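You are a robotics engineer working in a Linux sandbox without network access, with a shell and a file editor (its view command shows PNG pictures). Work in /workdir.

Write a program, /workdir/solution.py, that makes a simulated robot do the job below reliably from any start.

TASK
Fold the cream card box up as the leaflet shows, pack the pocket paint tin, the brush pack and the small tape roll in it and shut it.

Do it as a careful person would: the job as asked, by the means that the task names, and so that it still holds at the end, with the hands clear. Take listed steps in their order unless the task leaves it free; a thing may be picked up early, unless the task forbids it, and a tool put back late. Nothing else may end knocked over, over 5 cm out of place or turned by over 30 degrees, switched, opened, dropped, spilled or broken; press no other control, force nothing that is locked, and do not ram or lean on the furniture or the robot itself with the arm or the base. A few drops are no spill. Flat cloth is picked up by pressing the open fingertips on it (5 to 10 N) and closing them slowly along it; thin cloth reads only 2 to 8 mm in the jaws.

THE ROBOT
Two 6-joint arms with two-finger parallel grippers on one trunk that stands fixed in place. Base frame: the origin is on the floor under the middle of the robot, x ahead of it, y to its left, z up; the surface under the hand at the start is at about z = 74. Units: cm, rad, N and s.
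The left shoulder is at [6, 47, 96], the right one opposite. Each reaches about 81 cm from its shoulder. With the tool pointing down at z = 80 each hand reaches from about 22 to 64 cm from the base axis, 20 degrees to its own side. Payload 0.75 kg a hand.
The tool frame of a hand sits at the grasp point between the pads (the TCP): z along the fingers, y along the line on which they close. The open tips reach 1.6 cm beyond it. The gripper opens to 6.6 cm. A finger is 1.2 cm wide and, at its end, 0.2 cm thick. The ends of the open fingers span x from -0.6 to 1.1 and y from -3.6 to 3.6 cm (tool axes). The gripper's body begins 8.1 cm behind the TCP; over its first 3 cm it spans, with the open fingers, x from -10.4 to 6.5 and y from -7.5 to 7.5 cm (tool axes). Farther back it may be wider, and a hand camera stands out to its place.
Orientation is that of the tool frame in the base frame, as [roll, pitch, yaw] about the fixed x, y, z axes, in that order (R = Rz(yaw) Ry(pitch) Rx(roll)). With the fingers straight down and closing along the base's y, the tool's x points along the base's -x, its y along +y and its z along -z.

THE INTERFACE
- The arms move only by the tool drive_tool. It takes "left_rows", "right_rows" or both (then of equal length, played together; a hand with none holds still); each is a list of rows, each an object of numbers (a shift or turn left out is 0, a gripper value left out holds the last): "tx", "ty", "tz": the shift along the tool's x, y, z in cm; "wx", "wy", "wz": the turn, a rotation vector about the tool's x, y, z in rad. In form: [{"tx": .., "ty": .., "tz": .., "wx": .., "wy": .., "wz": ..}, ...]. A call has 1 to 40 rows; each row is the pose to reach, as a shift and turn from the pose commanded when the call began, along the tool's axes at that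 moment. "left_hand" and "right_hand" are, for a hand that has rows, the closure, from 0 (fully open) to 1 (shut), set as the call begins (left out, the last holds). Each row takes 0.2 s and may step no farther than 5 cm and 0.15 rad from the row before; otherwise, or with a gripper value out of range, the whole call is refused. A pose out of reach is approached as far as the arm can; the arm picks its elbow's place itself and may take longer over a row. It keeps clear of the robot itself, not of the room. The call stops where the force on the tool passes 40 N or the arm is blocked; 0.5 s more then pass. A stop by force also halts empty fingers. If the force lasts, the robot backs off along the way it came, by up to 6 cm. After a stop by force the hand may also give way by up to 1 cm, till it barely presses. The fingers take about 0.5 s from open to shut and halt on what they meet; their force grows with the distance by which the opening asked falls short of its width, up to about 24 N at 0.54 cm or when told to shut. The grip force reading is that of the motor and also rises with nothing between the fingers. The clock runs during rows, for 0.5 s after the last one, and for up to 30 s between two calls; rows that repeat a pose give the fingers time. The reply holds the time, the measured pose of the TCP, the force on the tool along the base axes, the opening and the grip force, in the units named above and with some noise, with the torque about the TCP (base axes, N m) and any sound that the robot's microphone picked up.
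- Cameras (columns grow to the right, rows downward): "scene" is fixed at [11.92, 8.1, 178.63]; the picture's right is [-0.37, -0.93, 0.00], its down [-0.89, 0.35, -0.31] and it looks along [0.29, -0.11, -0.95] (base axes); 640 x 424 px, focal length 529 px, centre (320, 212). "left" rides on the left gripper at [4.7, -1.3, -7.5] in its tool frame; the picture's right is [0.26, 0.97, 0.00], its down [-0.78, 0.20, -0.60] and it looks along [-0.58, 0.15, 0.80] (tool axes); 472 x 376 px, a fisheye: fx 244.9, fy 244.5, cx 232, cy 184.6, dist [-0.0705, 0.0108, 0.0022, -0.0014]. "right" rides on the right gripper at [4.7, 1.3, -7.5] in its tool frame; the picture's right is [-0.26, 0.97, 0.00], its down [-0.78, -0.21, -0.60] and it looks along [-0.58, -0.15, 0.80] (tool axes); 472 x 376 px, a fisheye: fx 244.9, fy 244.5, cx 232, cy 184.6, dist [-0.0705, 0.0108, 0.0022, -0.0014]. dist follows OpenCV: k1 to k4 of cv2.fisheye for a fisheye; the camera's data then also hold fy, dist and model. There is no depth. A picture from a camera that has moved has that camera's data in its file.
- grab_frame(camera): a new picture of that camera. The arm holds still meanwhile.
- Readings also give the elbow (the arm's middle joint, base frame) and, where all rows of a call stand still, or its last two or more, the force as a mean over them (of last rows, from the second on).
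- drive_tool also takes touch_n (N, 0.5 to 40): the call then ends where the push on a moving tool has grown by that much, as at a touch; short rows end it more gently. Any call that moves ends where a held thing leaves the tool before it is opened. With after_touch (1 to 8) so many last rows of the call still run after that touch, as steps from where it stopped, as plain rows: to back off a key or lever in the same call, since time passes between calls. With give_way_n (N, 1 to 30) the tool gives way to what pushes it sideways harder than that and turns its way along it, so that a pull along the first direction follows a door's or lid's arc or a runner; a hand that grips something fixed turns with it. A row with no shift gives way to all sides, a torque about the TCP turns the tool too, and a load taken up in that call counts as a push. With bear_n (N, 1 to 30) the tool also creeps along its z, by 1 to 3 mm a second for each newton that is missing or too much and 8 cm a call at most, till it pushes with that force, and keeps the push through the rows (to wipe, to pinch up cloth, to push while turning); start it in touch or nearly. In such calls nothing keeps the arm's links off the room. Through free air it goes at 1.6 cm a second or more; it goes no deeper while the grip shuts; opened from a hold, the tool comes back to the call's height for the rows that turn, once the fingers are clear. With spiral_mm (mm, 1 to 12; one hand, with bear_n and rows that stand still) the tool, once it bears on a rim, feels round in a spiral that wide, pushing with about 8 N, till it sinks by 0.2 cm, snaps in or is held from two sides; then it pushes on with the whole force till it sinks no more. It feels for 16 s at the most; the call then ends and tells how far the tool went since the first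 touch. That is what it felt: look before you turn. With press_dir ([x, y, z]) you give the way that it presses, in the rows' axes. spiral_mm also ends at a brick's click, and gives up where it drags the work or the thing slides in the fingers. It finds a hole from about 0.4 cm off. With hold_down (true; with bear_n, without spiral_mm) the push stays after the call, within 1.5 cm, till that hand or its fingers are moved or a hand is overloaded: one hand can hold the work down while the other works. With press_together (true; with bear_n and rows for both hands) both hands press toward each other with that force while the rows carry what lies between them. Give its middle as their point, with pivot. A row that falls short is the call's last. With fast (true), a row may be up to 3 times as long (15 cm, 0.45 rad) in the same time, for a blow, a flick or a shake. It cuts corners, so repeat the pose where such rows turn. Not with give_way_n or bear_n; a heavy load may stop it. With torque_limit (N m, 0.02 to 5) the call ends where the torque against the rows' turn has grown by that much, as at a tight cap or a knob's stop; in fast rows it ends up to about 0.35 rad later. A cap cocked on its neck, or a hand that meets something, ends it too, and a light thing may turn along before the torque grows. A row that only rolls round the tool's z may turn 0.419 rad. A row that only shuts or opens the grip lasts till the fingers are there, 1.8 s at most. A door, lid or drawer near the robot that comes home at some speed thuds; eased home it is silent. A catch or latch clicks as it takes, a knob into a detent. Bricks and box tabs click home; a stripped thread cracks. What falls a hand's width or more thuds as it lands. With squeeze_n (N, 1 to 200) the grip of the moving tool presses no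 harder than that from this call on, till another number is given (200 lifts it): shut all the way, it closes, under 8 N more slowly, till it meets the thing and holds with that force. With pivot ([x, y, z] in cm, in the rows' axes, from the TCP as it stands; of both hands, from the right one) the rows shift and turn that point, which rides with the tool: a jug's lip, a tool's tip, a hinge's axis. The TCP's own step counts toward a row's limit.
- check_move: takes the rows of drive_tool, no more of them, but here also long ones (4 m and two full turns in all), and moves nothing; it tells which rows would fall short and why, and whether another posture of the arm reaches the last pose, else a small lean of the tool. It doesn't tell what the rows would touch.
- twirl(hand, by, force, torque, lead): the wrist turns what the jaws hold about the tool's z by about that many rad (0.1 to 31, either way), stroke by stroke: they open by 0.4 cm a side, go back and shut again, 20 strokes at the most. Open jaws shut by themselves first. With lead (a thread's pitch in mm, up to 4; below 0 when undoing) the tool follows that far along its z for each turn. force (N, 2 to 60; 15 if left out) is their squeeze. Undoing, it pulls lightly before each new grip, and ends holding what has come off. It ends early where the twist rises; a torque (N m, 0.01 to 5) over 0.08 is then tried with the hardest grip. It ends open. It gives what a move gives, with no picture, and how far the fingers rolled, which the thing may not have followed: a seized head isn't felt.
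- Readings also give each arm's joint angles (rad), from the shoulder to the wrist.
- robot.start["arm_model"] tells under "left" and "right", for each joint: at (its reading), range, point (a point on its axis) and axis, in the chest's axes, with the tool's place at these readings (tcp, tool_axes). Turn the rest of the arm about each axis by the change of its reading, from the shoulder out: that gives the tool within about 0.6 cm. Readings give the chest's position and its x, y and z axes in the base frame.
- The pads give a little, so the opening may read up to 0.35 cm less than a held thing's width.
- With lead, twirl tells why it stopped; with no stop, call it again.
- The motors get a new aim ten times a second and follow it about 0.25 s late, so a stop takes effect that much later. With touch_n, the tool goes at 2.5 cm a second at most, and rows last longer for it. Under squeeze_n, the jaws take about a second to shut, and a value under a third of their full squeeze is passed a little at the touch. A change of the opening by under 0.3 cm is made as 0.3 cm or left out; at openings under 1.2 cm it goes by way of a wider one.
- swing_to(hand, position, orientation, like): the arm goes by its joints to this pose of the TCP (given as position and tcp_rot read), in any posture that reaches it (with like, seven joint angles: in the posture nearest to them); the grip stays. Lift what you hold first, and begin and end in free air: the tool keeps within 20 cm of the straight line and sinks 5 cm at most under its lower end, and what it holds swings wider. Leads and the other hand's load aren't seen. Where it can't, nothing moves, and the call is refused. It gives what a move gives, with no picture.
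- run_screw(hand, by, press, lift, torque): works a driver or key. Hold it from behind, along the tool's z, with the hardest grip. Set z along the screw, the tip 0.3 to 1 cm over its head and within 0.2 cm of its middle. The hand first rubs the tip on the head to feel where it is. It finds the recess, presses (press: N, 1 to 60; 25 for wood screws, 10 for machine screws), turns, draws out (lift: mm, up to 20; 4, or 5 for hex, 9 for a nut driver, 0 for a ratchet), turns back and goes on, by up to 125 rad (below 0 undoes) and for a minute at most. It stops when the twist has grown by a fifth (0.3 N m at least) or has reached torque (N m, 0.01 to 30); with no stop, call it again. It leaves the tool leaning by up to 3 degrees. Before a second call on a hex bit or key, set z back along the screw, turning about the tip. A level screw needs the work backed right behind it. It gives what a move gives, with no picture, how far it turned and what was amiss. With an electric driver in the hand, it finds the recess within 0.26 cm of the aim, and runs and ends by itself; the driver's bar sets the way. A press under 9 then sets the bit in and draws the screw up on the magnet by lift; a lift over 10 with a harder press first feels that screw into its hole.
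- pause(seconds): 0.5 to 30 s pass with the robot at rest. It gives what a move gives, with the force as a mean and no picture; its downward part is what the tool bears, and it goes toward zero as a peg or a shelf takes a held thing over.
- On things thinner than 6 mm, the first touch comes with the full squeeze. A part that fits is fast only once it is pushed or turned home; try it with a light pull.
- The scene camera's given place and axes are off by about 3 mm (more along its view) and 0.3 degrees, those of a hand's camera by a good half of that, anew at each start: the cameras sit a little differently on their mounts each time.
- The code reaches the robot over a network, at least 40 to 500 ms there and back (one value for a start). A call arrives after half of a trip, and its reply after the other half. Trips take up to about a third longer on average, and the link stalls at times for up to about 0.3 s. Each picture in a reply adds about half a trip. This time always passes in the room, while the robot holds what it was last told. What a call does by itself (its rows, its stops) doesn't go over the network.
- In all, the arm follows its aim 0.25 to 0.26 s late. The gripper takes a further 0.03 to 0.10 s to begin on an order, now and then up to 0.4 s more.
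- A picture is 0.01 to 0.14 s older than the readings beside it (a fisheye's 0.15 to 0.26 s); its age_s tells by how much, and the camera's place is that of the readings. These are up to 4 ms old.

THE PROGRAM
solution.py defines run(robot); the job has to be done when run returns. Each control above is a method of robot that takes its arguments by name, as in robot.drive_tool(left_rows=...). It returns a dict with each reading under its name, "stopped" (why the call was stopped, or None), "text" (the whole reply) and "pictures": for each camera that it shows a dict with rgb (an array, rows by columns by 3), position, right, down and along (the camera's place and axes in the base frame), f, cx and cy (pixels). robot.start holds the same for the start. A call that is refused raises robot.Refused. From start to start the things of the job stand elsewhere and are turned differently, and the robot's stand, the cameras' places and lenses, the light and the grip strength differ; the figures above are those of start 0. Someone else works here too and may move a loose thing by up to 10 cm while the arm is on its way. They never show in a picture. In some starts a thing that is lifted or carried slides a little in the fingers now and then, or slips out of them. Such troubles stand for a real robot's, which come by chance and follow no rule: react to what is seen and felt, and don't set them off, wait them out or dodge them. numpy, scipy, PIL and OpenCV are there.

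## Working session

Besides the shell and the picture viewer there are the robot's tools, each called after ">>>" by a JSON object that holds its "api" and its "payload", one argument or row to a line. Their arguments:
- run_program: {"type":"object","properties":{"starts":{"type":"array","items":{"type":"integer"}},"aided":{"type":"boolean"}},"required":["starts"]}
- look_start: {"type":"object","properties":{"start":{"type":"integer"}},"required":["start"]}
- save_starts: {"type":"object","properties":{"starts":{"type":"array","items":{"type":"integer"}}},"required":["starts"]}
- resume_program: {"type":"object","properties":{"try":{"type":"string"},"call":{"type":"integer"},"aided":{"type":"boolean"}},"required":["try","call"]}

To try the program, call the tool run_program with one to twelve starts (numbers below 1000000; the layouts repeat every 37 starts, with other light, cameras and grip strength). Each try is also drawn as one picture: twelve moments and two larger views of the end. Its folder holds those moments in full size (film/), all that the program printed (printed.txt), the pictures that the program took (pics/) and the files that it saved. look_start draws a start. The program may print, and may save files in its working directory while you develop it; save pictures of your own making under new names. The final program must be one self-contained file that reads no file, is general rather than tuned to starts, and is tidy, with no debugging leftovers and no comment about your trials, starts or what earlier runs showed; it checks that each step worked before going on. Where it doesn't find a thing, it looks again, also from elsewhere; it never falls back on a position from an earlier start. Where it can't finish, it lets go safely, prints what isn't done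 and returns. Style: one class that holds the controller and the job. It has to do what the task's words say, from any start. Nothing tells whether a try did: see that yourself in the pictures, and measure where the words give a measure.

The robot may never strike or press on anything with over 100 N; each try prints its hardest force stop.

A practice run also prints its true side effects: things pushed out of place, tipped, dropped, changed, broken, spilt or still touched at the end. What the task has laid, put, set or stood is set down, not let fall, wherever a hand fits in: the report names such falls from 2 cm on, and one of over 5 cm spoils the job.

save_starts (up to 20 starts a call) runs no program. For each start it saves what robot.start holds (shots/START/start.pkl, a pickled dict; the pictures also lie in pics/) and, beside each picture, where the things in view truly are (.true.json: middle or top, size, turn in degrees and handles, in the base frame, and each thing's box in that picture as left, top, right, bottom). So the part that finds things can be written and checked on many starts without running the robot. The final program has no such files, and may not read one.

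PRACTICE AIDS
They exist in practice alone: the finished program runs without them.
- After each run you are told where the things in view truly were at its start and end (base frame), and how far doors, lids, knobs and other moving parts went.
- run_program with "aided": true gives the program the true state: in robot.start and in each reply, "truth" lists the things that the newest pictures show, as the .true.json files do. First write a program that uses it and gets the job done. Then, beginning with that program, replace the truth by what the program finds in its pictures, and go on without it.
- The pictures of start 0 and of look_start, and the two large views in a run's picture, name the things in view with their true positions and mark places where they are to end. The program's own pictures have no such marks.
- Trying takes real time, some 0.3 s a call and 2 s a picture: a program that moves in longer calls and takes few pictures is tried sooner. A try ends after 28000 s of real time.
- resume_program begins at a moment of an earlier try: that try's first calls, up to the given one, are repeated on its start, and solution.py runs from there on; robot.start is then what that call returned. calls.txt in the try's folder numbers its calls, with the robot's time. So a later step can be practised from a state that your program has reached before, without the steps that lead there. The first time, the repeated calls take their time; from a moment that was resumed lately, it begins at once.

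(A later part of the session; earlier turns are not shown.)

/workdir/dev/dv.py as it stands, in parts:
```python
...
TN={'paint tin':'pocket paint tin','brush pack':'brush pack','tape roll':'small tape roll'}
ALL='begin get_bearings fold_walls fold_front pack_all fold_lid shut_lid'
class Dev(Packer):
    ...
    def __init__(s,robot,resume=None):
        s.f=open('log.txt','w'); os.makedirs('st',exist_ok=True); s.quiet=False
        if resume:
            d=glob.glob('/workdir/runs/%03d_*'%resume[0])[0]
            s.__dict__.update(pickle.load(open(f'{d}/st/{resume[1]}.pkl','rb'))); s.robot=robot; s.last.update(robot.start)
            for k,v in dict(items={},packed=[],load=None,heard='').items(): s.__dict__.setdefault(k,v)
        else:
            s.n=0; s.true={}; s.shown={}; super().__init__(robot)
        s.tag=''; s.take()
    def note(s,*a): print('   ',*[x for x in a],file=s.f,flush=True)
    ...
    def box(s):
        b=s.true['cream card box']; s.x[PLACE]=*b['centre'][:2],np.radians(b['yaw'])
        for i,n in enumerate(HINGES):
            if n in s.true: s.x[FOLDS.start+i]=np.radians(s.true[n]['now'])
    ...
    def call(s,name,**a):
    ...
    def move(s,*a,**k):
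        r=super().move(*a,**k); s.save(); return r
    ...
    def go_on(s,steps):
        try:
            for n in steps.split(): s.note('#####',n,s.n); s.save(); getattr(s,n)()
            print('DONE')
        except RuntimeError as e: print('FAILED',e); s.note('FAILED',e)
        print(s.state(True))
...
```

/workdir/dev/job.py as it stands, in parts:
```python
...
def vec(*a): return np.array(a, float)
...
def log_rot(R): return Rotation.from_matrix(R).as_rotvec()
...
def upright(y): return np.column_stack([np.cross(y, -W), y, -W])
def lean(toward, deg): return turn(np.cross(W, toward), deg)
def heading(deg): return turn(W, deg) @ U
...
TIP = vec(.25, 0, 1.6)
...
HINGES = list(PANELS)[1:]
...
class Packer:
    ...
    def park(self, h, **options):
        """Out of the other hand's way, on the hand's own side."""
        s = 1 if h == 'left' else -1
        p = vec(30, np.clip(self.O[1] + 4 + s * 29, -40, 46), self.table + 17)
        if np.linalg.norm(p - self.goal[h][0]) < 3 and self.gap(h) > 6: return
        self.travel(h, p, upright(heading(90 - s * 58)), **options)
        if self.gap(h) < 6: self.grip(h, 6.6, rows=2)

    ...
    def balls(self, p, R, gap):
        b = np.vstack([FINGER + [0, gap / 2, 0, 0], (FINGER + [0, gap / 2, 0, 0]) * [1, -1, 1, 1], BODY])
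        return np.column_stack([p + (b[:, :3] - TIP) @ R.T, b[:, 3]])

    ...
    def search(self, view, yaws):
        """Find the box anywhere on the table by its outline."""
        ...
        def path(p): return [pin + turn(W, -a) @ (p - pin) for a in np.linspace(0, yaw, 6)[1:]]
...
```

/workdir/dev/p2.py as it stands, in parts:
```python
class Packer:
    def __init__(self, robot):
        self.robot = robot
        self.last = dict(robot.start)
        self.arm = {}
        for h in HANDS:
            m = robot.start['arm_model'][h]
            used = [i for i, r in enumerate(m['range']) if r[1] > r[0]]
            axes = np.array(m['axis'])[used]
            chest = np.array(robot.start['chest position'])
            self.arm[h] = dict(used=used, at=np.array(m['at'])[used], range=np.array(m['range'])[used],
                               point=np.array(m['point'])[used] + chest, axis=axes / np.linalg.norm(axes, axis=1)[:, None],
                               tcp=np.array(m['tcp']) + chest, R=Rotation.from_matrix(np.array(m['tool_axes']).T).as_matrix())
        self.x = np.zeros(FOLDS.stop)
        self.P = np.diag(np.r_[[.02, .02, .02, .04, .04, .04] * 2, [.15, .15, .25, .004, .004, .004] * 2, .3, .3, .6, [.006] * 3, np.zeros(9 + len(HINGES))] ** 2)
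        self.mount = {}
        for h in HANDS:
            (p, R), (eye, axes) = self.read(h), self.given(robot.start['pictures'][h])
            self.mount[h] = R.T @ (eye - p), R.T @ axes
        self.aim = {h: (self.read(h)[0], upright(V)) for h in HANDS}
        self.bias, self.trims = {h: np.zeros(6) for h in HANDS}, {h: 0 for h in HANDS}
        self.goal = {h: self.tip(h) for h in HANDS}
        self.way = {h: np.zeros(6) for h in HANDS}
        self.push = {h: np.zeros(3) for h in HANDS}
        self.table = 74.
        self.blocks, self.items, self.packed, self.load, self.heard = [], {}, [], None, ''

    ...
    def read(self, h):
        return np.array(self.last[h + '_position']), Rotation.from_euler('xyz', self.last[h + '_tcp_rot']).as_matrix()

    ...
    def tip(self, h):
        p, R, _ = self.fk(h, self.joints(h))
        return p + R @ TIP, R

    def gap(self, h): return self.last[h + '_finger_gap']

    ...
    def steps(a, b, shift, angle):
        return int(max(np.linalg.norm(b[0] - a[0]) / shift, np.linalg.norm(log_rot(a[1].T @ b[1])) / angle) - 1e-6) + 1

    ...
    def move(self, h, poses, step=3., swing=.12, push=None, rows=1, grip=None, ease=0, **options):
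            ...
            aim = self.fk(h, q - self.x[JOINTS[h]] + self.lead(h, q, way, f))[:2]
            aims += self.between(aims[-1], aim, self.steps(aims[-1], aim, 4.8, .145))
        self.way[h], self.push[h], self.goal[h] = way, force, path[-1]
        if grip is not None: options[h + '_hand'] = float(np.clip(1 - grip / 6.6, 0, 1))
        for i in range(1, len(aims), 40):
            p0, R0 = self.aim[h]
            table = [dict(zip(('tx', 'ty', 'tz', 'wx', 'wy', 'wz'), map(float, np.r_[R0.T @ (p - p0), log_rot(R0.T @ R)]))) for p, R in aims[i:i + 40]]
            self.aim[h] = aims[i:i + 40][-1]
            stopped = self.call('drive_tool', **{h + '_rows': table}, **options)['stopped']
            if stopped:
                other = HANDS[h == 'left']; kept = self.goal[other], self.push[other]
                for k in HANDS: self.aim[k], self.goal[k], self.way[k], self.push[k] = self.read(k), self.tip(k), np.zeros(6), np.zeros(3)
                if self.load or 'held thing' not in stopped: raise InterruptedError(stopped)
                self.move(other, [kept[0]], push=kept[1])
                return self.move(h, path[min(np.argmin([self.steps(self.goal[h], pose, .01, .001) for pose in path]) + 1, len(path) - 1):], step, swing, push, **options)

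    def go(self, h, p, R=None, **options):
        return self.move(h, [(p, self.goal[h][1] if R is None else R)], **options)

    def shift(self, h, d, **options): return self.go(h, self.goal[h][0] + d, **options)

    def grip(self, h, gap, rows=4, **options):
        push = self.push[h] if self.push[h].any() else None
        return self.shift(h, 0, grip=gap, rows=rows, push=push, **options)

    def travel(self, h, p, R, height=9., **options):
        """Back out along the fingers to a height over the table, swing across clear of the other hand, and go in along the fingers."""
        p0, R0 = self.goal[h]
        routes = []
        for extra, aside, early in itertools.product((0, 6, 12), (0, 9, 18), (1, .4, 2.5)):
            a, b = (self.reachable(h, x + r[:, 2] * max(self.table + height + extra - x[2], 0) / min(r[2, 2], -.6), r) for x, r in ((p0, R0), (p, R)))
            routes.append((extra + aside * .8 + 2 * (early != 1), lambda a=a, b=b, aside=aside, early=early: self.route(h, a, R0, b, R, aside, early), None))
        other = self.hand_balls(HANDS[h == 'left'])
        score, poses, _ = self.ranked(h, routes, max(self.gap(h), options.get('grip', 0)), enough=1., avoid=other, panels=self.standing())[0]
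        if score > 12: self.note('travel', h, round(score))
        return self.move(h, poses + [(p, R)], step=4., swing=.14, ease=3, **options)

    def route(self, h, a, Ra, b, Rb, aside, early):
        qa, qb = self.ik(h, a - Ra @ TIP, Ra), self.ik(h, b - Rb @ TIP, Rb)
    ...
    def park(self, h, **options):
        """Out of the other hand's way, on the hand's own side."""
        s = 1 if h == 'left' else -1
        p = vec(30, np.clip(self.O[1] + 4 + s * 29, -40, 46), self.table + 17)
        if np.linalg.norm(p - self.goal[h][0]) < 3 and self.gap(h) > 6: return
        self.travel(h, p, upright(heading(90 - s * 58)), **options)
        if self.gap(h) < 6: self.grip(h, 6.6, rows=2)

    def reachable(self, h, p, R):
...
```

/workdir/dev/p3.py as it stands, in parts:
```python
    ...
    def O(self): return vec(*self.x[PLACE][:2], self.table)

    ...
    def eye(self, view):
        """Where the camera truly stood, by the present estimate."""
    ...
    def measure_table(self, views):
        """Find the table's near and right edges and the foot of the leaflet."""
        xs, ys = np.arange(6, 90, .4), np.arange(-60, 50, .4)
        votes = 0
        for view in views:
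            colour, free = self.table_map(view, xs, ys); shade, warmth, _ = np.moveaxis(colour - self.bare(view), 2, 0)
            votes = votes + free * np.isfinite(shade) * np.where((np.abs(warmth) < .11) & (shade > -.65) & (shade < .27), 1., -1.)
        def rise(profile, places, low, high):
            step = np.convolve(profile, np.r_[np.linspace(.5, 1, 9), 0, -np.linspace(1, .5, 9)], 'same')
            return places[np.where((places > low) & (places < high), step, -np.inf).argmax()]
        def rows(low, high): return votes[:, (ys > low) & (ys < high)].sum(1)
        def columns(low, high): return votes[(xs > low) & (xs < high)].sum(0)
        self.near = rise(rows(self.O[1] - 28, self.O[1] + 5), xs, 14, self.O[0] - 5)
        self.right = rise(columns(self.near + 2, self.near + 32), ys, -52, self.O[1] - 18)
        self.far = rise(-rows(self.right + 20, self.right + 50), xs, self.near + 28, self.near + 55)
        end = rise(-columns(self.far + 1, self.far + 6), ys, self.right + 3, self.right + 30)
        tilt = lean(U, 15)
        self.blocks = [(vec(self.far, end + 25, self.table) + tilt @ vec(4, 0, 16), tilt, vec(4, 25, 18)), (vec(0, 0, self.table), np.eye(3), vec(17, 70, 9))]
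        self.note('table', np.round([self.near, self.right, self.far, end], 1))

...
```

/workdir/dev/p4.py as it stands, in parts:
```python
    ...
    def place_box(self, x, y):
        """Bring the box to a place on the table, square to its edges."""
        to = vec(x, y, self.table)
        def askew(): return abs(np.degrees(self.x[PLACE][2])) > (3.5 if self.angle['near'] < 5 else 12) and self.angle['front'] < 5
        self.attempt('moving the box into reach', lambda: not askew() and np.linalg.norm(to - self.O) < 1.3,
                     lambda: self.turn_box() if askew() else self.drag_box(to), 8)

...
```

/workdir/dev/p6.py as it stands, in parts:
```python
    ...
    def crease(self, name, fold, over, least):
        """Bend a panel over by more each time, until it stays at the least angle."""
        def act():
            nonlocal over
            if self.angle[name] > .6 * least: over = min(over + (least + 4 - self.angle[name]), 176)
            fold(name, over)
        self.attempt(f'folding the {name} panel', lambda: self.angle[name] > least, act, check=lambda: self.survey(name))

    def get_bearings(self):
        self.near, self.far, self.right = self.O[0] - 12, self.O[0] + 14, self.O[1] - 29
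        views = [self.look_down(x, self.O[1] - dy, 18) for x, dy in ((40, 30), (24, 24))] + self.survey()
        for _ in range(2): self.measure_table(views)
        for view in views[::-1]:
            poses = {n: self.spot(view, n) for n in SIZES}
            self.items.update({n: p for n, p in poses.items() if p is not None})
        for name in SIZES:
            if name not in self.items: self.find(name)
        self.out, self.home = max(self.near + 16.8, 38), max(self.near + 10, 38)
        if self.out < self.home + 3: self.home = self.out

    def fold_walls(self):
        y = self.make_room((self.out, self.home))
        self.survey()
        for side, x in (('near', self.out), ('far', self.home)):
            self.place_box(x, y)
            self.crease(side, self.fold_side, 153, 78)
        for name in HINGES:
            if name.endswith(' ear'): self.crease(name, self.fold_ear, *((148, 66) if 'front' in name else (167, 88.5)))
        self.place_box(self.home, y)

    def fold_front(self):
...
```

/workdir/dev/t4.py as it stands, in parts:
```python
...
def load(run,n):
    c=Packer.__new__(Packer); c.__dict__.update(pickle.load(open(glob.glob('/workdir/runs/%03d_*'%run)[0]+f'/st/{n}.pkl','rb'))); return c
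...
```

View /workdir/runs/042_start13/film.png

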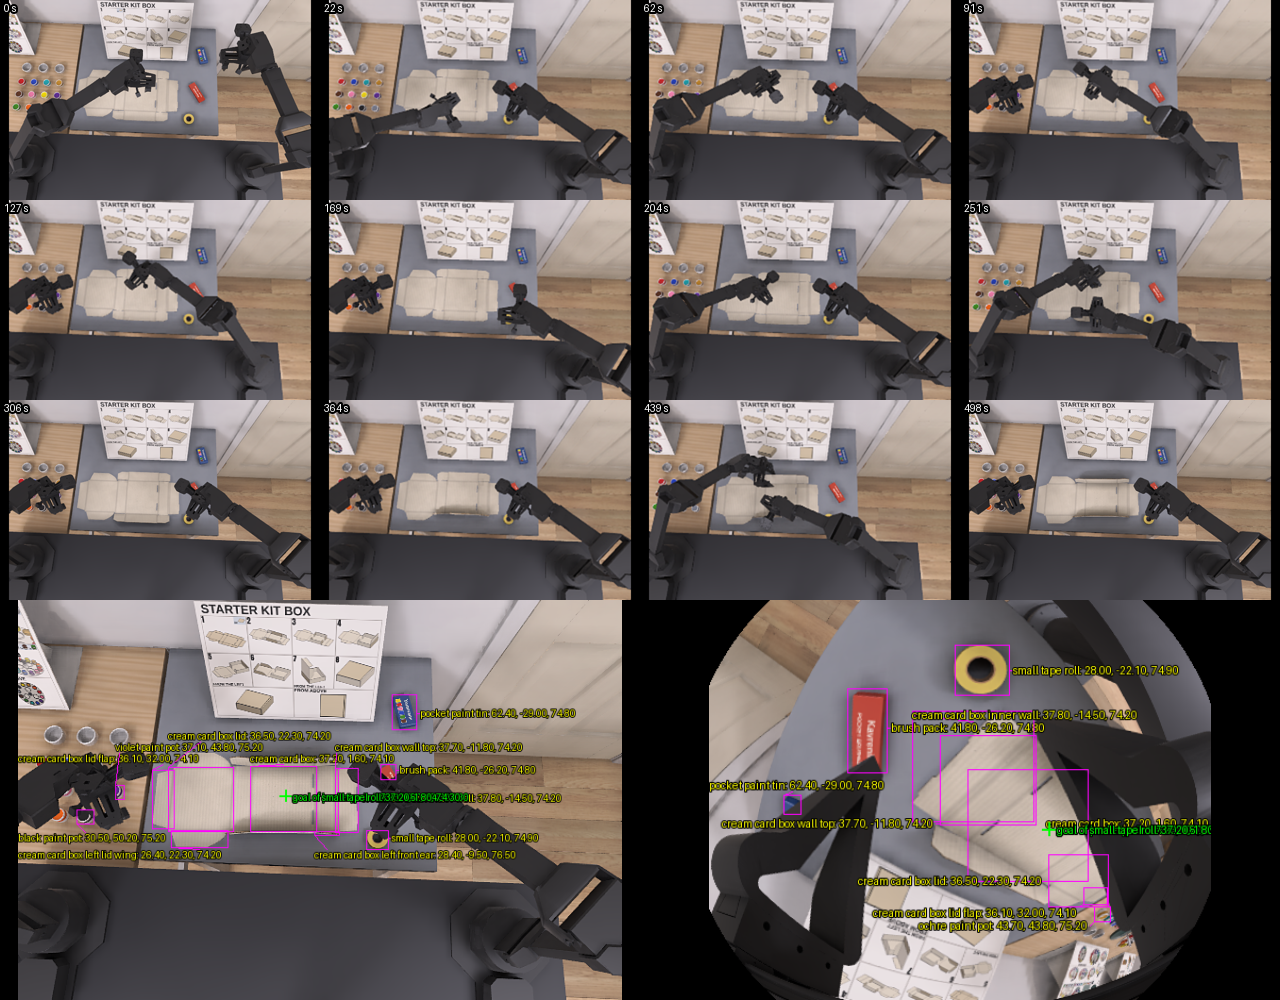

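```bash
cd /workdir/dev; cat > ../solution.py <<'E'
import sys; sys.path.insert(0,'/workdir/dev')
from dv import *
import re
def run(robot):
    c=Dev(robot); c.box(); c.park('left'); h='right'
    def chk(poses):
        p0,R0=c.aim[h]
        rows=[dict(zip(('tx','ty','tz','wx','wy','wz'),map(float,np.r_[R0.T@(p-R@TIP-p0),log_rot(R0.T@R)]))) for p,R in poses]
        return robot.check_move(**{h+'_rows':rows})['text']
    first=True
    for y in (0,-20):
      for nm,R in (('closeX',upright(U)),('closeX lean7',lean(-U,7)@upright(U)),('closeX lean20',lean(-U,20)@upright(U)),('closeY',upright(V)),('closeY lean20',lean(-U,20)@upright(V))):
        out=[]
        for z in (74.5,77,80,83,87,92,100):
            xs=np.r_[36,np.arange(32,13,-.5)]
            t=chk([(vec(x,y,z),R) for x in xs])
            if first: c.note(t[:1500]); first=False
            m=re.search(r'row (\d+)[^\n]*',t)
            out.append((z,xs[int(m.group(1))-1] if m else None,'body' in t))
        c.note(y,nm,[(a,float(b) if b else b,int(k)) for a,b,k in out])
E
```

```text
(no output)
```

>>> {"api": "run_program", "payload": {
  "starts": [13],
  "aided": true
}}

```text
start 13: the program ran to its end; ended at 35 s after 71 calls; force stops 0; side effects: none; picture: runs/043_start13/film.png
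truly, at the start (base frame, cm): cream card box middle [39.9, 2.0, 74.1], turned 0.0 degrees; pocket paint tin middle [62.4, -29.0, 74.8], turned -166.0 degrees; cream card box inside top [39.9, 2.2, 74.3], turned 0.0 degrees; brush pack middle [41.8, -26.2, 74.8], turned 32.0 degrees; small tape roll middle [28.0, -22.1, 74.9], turned 157.0 degrees; cream card box left side middle [28.8, 2.1, 74.1], turned to 0.0 degrees (shut 90.0, open 0.0); cream card box front wall middle [39.9, -8.6, 74.1], turned to -0.0 degrees (shut 90.0, open 0.0); cream card box back wall middle [39.9, 12.7, 74.1], turned to -0.0 degrees (shut 90.0, open 0.0); cream card box left front ear middle [28.8, -8.7, 74.1], turned to -0.0 degrees (shut 90.0, open 0.0); cream card box left back ear middle [28.8, 12.7, 74.1], turned to 0.0 degrees (shut 90.0, open 0.0); cream card box wall top middle [39.9, -11.4, 74.1], turned to -0.0 degrees (shut 90.0, open 0.0); cream card box right side middle [51.0, 2.0, 74.1], turned to 0.0 degrees (shut 90.0, open 0.0); cream card box inner wall middle [39.9, -14.1, 74.1], turned to 0.0 degrees (shut 90.0, open 0.0); cream card box right front ear middle [51.0, -8.7, 74.1], turned to -0.0 degrees (shut 90.0, open 0.0); cream card box right back ear middle [51.0, 12.6, 74.1], turned to 0.0 degrees (shut 90.0, open 0.0); cream card box lid middle [40.0, 22.8, 74.1], turned to 0.0 degrees (shut 90.0, open 0.0)
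truly, at the end (base frame, cm): cream card box middle [39.9, 2.0, 74.1], turned 0.0 degrees; pocket paint tin middle [62.4, -29.0, 74.8], turned -166.0 degrees; cream card box inside top [39.9, 2.2, 74.3], turned 0.0 degrees; brush pack middle [41.8, -26.2, 74.8], turned 32.0 degrees; small tape roll middle [28.0, -22.1, 74.9], turned 157.0 degrees; grey paint pot middle [30.5, 43.8, 75.2], turned 90.0 degrees; violet paint pot middle [37.1, 43.8, 75.2], turned 90.0 degrees; cream card box lid flap middle [40.0, 32.4, 74.1], turned to 0.0 degrees (shut 90.0, open 0.0); cream card box left lid wing middle [29.9, 23.1, 74.1], turned to 0.0 degrees (shut 90.0, open 0.0); black paint pot middle [30.5, 50.2, 75.2], turned 90.0 degrees; ochre paint pot middle [43.7, 43.8, 75.2], turned 90.0 degrees; lemon yellow paint pot middle [37.1, 50.2, 75.2], turned 90.0 degrees; cream card box lid middle [40.0, 22.8, 74.1], turned to 0.0 degrees (shut 90.0, open 0.0); turquoise paint pot middle [43.7, 50.2, 75.2], turned 90.0 degrees; orange paint pot middle [30.5, 56.6, 75.2], turned 90.0 degrees; rose pink paint pot middle [37.1, 56.6, 75.2], turned 90.0 degrees
truly, parts that move: cream card box left side turns from 90 (shut) to 0 (open) degrees: 0 at the start, 0 to 0 on the way, 0 at the end; cream card box front wall turns from 90 (shut) to 0 (open) degrees: -0 at the start, -0 to -0 on the way, -0 at the end; cream card box back wall turns from 90 (shut) to 0 (open) degrees: -0 at the start, -0 to -0 on the way, -0 at the end; cream card box left front ear turns from 90 (shut) to 0 (open) degrees: -0 at the start, -0 to -0 on the way, -0 at the end; cream card box left back ear turns from 90 (shut) to 0 (open) degrees: 0 at the start, 0 to 0 on the way, 0 at the end; cream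 card box wall top turns from 90 (shut) to 0 (open) degrees: -0 at the start, -0 to -0 on the way, -0 at the end; cream card box right side turns from 90 (shut) to 0 (open) degrees: 0 at the start, 0 to 0 on the way, 0 at the end; cream card box inner wall turns from 90 (shut) to 0 (open) degrees: 0 at the start, 0 to 0 on the way, 0 at the end
```

```bash
cd /workdir/dev; ./lg 50 1500
```

```text
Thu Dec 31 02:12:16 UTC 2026
/workdir/runs/043_start13
    right hand would fall short: row 20, 21, 22, 23, 24, 25, 26, 27, 28, 29, 30, 31, 32, 33, 34, 35, 36, 37, 38, 39 (row 20: the arm would meet the robot's body; short by 0.7 cm and 0.0 rad; no clear posture reaches the last pose from here)
    0 closeX [(74.5, 23.0, 1), (77, 23.0, 1), (80, 22.0, 1), (83, 20.5, 1), (87, None, 0), (92, None, 0), (100, 36.0, 0)]
    0 closeX lean7 [(74.5, 26.0, 1), (77, 24.0, 1), (80, 22.5, 1), (83, 21.0, 1), (87, 13.5, 0), (92, None, 0), (100, None, 0)]
    0 closeX lean20 [(74.5, 29.0, 0), (77, 28.0, 0), (80, 26.5, 0), (83, 25.0, 0), (87, 23.0, 0), (92, 21.0, 0), (100, 17.0, 0)]
    0 closeY [(74.5, 20.5, 1), (77, 19.5, 1), (80, 18.5, 1), (83, 18.0, 1), (87, None, 0), (92, None, 0), (100, 36.0, 0)]
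    0 closeY lean20 [(74.5, 26.5, 1), (77, 22.0, 1), (80, 19.5, 1), (83, 18.0, 1), (87, None, 0), (92, None, 0), (100, None, 0)]
    -20 closeX [(74.5, 23.0, 1), (77, 23.0, 1), (80, 22.0, 1), (83, 20.5, 1), (87, None, 0), (92, None, 0), (100, None, 0)]
    -20 closeX lean7 [(74.5, 25.5, 1), (77, 24.0, 1), (80, 22.5, 1), (83, 20.5, 1), (87, None, 0), (92, None, 0), (100, None, 0)]
    -20 closeX lean20 [(74.5, 32.0, 0), (77, 31.0, 0), (80, 28.0, 0), (83, 25.5, 0), (87, 22.5, 0), (92, 20.0, 0), (100, 17.0, 0)]
    -20 closeY [(74.5, 21.5, 1), (77, 19.5, 1), (80, 18.5, 1), (83, 17.5, 1), (87, None, 0), (92, None, 0), (100, None, 0)]
    -20 closeY lean20 [(74.5, 26.5, 1), (77, 22.0, 1), (80, 19.5, 1), (83, 18.0, 1), (87, None, 0), (92, None, 0), (100, None, 0)]
```

```bash
cd /workdir/runs/042_start13; python3 - <<'E'
import pickle,numpy as np
np.set_printoptions(precision=2,suppress=True)
for n in (116,117,118,119,120,121,122):
    d=pickle.load(open(f'st/{n}.pkl','rb')); l=d['last']; print(n,l['t'],l['right_position'],l['right_force'],l['stopped'],'aim',d['aim']['right'][0],'goal',d['goal']['right'][0],d['way']['right'])
E
grep -n "^#1[12][0-9]" log.txt | cut -c1-200 | sed -n 8,12p; grep -c . calls.txt; ls
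```

```text
116 265.6 [31.04, 3.73, 80.87] [-0.7, -0.4, -3.9] None aim [31.32  4.46 83.06] goal [29.62  3.66 78.29] [-1. -1. -1.  1.  1. -1.]
117 267.7 [26.9, 3.86, 79.44] [4.9, 12.9, -3.3] None aim [26.73  4.6  81.53] goal [26.98  3.61 77.61] [ 1. -1.  1. -1. -1.  1.]
118 270.1 [25.21, 3.34, 81.05] [-0.3, -1.8, -5.4] None aim [25.33  4.4  83.53] goal [25.72  3.78 81.55] [ 1.  1. -1. -1.  1.  1.]
119 271.5 [25.18, 3.41, 81.11] [0.3, 0.4, -4.5] None aim [25.33  4.4  83.53] goal [25.72  3.78 81.55] [ 1.  1. -1. -1.  1.  1.]
120 271.5 [25.18, 3.41, 81.11] [0.3, 0.4, -4.5] None aim [25.33  4.4  83.53] goal [25.72  3.78 81.55] [ 1.  1. -1. -1.  1.  1.]
121 274.7 [25.32, 0.38, 77.6] [0.5, 3.7, 3.2] None aim [25.57  0.56 76.6 ] goal [25.84  0.33 75.05] [-1.  1.  1. -1. -1.  1.]
122 278.1 [30.04, 0.7, 80.33] [-3.0, -3.2, -3.1] None aim [30.43  1.41 81.6 ] goal [29.9   0.33 77.34] [-1. -1. -1.  1.  1. -1.]
105:#117  r -10.8,2.8,3.7 e0.3,0.0,0.1 F5,13,-3 g6.6 | 
106:#118  r -12.5,2.3,5.4 e-0.2,-0.7,-2.2 F-0,-2,-5 g6.6 | 
107:#119 wait | 
108:#120  pic right | B=38.8,1.3,0.0/0/0
109:#121  r -13.1,-1.1,1.9 e-0.1,-0.1,0.8 F0,4,3 g3.3 |  right hand out of reach, approached as far as the arm can: row 8 (row 8: the arm would meet the robot's body; short by 0.6 cm and 
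212
calls.txt
film
film.png
log.txt
p003s.png
p007l.png
p011l.png
p015l.png
p019l.png
p023l.png
p027l.png
p031l.png
p036r.png
p040r.png
p044r.png
p048r.png
p052r.png
p056r.png
p060r.png
p065r.png
p068r.png
p071s.png
p072l.png
p073r.png
p075s.png
p076l.png
p077r.png
p080l.png
p093s.png
p094l.png
p095r.png
p098l.png
p106r.png
p120r.png
p132s.png
p133l.png
p134r.png
p137l.png
p145r.png
p157s.png
p158l.png
p159r.png
p162r.png
p170l.png
p184l.png
p198l.png
p210s.png
p211l.png
p212r.png
pics
printed.txt
solution.py
st
v003s.pkl
v007l.pkl
v011l.pkl
v015l.pkl
v019l.pkl
v023l.pkl
v027l.pkl
v031l.pkl
v036r.pkl
v040r.pkl
v044r.pkl
v048r.pkl
v052r.pkl
v056r.pkl
v060r.pkl
v065r.pkl
v068r.pkl
v071s.pkl
v072l.pkl
v073r.pkl
v075s.pkl
v076l.pkl
v077r.pkl
v080l.pkl
v093s.pkl
v094l.pkl
v095r.pkl
v098l.pkl
v106r.pkl
v120r.pkl
v132s.pkl
v133l.pkl
v134r.pkl
v137l.pkl
v145r.pkl
v157s.pkl
v158l.pkl
v159r.pkl
v162r.pkl
v170l.pkl
v184l.pkl
v198l.pkl
v210s.pkl
v211l.pkl
v212r.pkl
```

```bash
cd /workdir/dev; cat > t19.py <<'E'
from job import *
import pickle
d=pickle.load(open('/workdir/runs/042_start13/st/212.pkl','rb')); c=Packer.__new__(Packer); c.__dict__.update(d)
L={'cX':(upright(U),[(74.5,23),(77,23),(80,22),(83,20.5)]),'cX7':(lean(-U,7)@upright(U),[(74.5,26),(77,24),(80,22.5),(83,21)]),'cY':(upright(V),[(74.5,20.5),(77,19.5),(80,18.5),(83,18)]),'cY20':(lean(-U,20)@upright(V),[(74.5,26.5),(77,22),(80,19.5),(83,18)]),
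 'scoop':(lean(-U,7)@lean(-V,10)@upright(U),[(75.6,25.8)])}
for X,Z in ((17,83),(18,84),(18.5,84.5),(18,85),(17.5,85),(17,85.5),(18,86)):
  out=[]
  for k,(R,ps) in L.items():
    for z,x in ps:
        b=c.balls(vec(x+.25,0,z),R,6.6 if k!='scoop' else 3.3); e=np.column_stack([b[:,0]-X,b[:,2]-Z])
        out.append((np.linalg.norm(np.maximum(e,0),axis=1)+np.minimum(e.max(1),0)-b[:,3]).min())
  print(X,Z,np.round(out,1))
E
python3 t19.py
```

```text
17 83 [-1.2 -0.7 -0.1  0.3  0.5 -0.5 -0.5  0.1 -0.6  0.5  0.5  0.9  0.3 -0.3
  0.   0.6  1.9]
18 84 [-2.4 -1.8 -1.4 -0.8 -0.5 -1.5 -1.6 -1.  -1.6 -0.5 -0.8 -0.4 -0.7 -1.3
 -1.2 -0.6  0.5]
18.5 84.5 [-2.9 -2.2 -1.9 -1.3 -1.  -2.  -2.1 -1.5 -2.1 -1.  -1.3 -0.9 -1.2 -1.8
 -1.7 -1.1 -0.1]
18 85 [-2.4 -1.8 -1.6 -1.4 -0.6 -1.8 -1.6 -1.2 -2.6 -0.5 -0.8 -0.6 -0.7 -2.3
 -1.2 -0.8 -0.3]
17.5 85 [-1.9 -1.2 -1.2 -0.9 -0.2 -1.8 -1.3 -1.2 -2.6 -0.1 -0.3 -0.2 -0.2 -2.3
 -1.1 -0.8  0. ]
17 85.5 [-1.4 -1.2 -1.1 -1.2  0.1 -1.5 -1.8 -0.9 -2.7 -0.6 -0.3  0.3  0.3 -2.8
 -1.5 -0.4  0.2]
18 86 [-2.4 -2.1 -1.6 -1.7 -0.9 -2.5 -2.3 -1.9 -3.6 -1.1 -1.4 -0.7 -0.7 -3.3
 -2.1 -1.4 -0.9]
```

```bash
cd /workdir/dev; python3 - <<'E'
import re
s=open('p2.py').read()
s=s.replace("""            stopped = self.call('drive_tool', **{h + '_rows': table}, **options)['stopped']
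""","""            reply = self.call('drive_tool', **{h + '_rows': table}, **options); stopped = reply['stopped']
            if 'out of reach' in reply['text']: self.astray.add(h)
""")
s=s.replace("""                return self.move(h, path[min(np.argmin([self.steps(self.goal[h], pose, .01, .001) for pose in path]) + 1, len(path) - 1):], step, swing, push, **options)
""","""                return self.move(h, path[min(np.argmin([self.steps(self.goal[h], pose, .01, .001) for pose in path]) + 1, len(path) - 1):], step, swing, push, **options)
            if 'out of reach' in reply['text'] and np.linalg.norm(self.read(h)[0] - self.aim[h][0]) > 5:
                self.aim[h], self.goal[h] = self.read(h), self.tip(h)
                raise InterruptedError('the arm falls short')
""")
s=s.replace("""        if np.linalg.norm(p - self.goal[h][0]) < 3 and self.gap(h) > 6: return
        self.travel(h, p, upright(heading(90 - s * 58)), **options)
        if self.gap(h) < 6: self.grip(h, 6.6, rows=2)
""","""        if np.linalg.norm(p - self.goal[h][0]) > 3: self.travel(h, p, upright(heading(90 - s * 58)), **options)
        if self.gap(h) < 6: self.grip(h, 6.6, rows=2, squeeze_n=200)
        if h in self.astray:
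            self.astray.remove(h)
            self.call('swing_to', hand=h, position=self.aim[h][0].tolist(), orientation=Rotation.from_matrix(self.aim[h][1]).as_euler('xyz').tolist(), like=self.last[h + '_joint angles'])
""")
s=s.replace("self.blocks, self.items, self.packed, self.load, self.heard = [], {}, [], None, ''","self.blocks, self.items, self.packed, self.load, self.heard, self.astray = [], {}, [], None, '', set()")
s=s.replace("""        return self.move(h, poses + [(p, R)], step=4., swing=.14, ease=3, **options)
""","""        self.move(h, poses + [(p, R)], step=4., swing=.14, ease=3, **options)
        if np.linalg.norm(self.tip(h)[0] - p) > 1.2: self.shift(h, 0, rows=2)
""")
open('p2.py','w').write(s)
s=open('p3.py').read()
s=s.replace("vec(17, 70, 9))","vec(18, 70, 10))")
open('p3.py','w').write(s)
s=open('p6.py').read()
s=s.replace("""        self.out, self.home = max(self.near + 16.8, 38), max(self.near + 10, 38)
        if self.out < self.home + 3: self.home = self.out
""","""        self.out, self.home = max(self.near + 16.8, 40.3), max(self.near + 10, 38)
""")
open('p6.py','w').write(s)
s=open('p4.py').read()
s=s.replace("np.linalg.norm(to - self.O) < 1.3","np.linalg.norm(to - self.O) < 1.1")
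open('p4.py','w').write(s)
s=open('dv.py').read()
s=s.replace("load=None,heard=''","load=None,heard='',astray=set()")
open('dv.py','w').write(s)
s=open('p6.py').read()
s=s.replace("""            self.crease(side, self.fold_side, 153, 78)
        for name in HINGES:""","""            self.crease(side, self.fold_side, 153, 78)

    def fold_ears(self):
        y = self.O[1]
        for name in HINGES:""")
open('p6.py','w').write(s)
s=open('dv.py').read()
s=s.replace("fold_walls fold_front","fold_walls fold_ears fold_front")
open('dv.py','w').write(s)
E
./mk; cat > ../solution.py <<'E'
import sys; sys.path.insert(0,'/workdir/dev')
from dv import *
def run(robot):
    c=Dev(robot,(42,212)); c.digits=0; c.astray.add('right'); c.park('right'); c.shift('right',-2*W,step=.4); c.blocks[1]=(vec(0,0,74),np.eye(3),vec(18,70,10)); c.go_on(ALL[ALL.index('fold_ears'):])
E
```

```text
(no output)
```

>>> {"api": "resume_program", "payload": {
  "try": "042_start13",
  "call": 212,
  "aided": true
}}

```text
start 13: the program ran to its end; ended at 1252 s after 335 calls; force stops 4, the hardest at 48 N; side effects: none; picture: runs/044_start13/film.png
truly, at the start (base frame, cm): cream card box middle [39.9, 2.0, 74.1], turned 0.0 degrees; pocket paint tin middle [62.4, -29.0, 74.8], turned -166.0 degrees; cream card box inside top [39.9, 2.2, 74.3], turned 0.0 degrees; brush pack middle [41.8, -26.2, 74.8], turned 32.0 degrees; small tape roll middle [28.0, -22.1, 74.9], turned 157.0 degrees; cream card box left side middle [28.8, 2.1, 74.1], turned to 0.0 degrees (shut 90.0, open 0.0); cream card box front wall middle [39.9, -8.6, 74.1], turned to -0.0 degrees (shut 90.0, open 0.0); cream card box back wall middle [39.9, 12.7, 74.1], turned to -0.0 degrees (shut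 90.0, open 0.0); cream card box left front ear middle [28.8, -8.7, 74.1], turned to -0.0 degrees (shut 90.0, open 0.0); cream card box left back ear middle [28.8, 12.7, 74.1], turned to 0.0 degrees (shut 90.0, open 0.0); cream card box wall top middle [39.9, -11.4, 74.1], turned to -0.0 degrees (shut 90.0, open 0.0); cream card box right side middle [51.0, 2.0, 74.1], turned to 0.0 degrees (shut 90.0, open 0.0); cream card box inner wall middle [39.9, -14.1, 74.1], turned to 0.0 degrees (shut 90.0, open 0.0); cream card box right front ear middle [51.0, -8.7, 74.1], turned to -0.0 degrees (shut 90.0, open 0.0); cream card box right back ear middle [51.0, 12.6, 74.1], turned to 0.0 degrees (shut 90.0, open 0.0); cream card box lid middle [40.0, 22.8, 74.1], turned to 0.0 degrees (shut 90.0, open 0.0)
truly, at the end (base frame, cm): cream card box middle [37.8, 4.8, 74.2], turned 6.0 degrees; pocket paint tin middle [62.4, -29.0, 74.8], turned -166.0 degrees; cream card box inside top [37.8, 5.0, 74.3], turned 6.0 degrees; brush pack middle [41.8, -26.2, 74.8], turned 32.0 degrees; small tape roll middle [28.0, -22.1, 74.9], turned 157.0 degrees; grey paint pot middle [30.5, 43.8, 75.2], turned 90.0 degrees; cream card box lid flap middle [34.6, 35.0, 74.2], turned to -0.0 degrees (shut 90.0, open 0.0); violet paint pot middle [37.1, 43.8, 75.2], turned 90.0 degrees; black paint pot middle [30.5, 50.2, 75.2], turned 90.0 degrees; cream card box inner wall middle [38.8, -4.7, 80.2], turned to 73.7 degrees (shut 90.0, open 0.0); cream card box wall top middle [39.0, -6.4, 78.4], turned to 13.8 degrees (shut 90.0, open 0.0); cream card box lid middle [35.6, 25.4, 74.2], turned to 0.0 degrees (shut 90.0, open 0.0); lemon yellow paint pot middle [37.1, 50.2, 75.2], turned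 90.0 degrees; ochre paint pot middle [43.7, 43.8, 75.2], turned 90.0 degrees; cream card box left lid wing middle [25.6, 24.7, 74.2], turned to 0.1 degrees (shut 90.0, open 0.0); cream card box left front ear middle [32.6, -4.1, 77.0], turned to 81.6 degrees (shut 90.0, open 0.0)
truly, parts that move: cream card box left side turns from 90 (shut) to 0 (open) degrees: 0 at the start, 0 to 142.3 on the way, 82.2 at the end; cream card box front wall turns from 90 (shut) to 0 (open) degrees: -0 at the start, -0 to 95.5 on the way, 53 at the end; cream card box back wall turns from 90 (shut) to 0 (open) degrees: -0 at the start, -0 to 4.2 on the way, -0 at the end; cream card box left front ear turns from 90 (shut) to 0 (open) degrees: -0 at the start, -16.7 to 120.2 on the way, 81.6 at the end; cream card box left back ear turns from 90 (shut) to 0 (open) degrees: 0 at the start, -16.7 to 155.3 on the way, 90.2 at the end; cream card box wall top turns from 90 (shut) to 0 (open) degrees: -0 at the start, -0 to 30.4 on the way, 13.8 at the end; cream card box right side turns from 90 (shut) to 0 (open) degrees: 0 at the start, 0 to 143 on the way, 83.4 at the end; cream card box inner wall turns from 90 (shut) to 0 (open) degrees: 0 at the start, 0 to 129 on the way, 73.7 at the end
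FAILED folding the front wall
N=82.0 fr=53.0 nf=82.0 nb=90.0 rim=14.0 F=83.0 in=74.0 ff=87.0 fb=95.0 B=37.8,4.8,0.1/6/0
```

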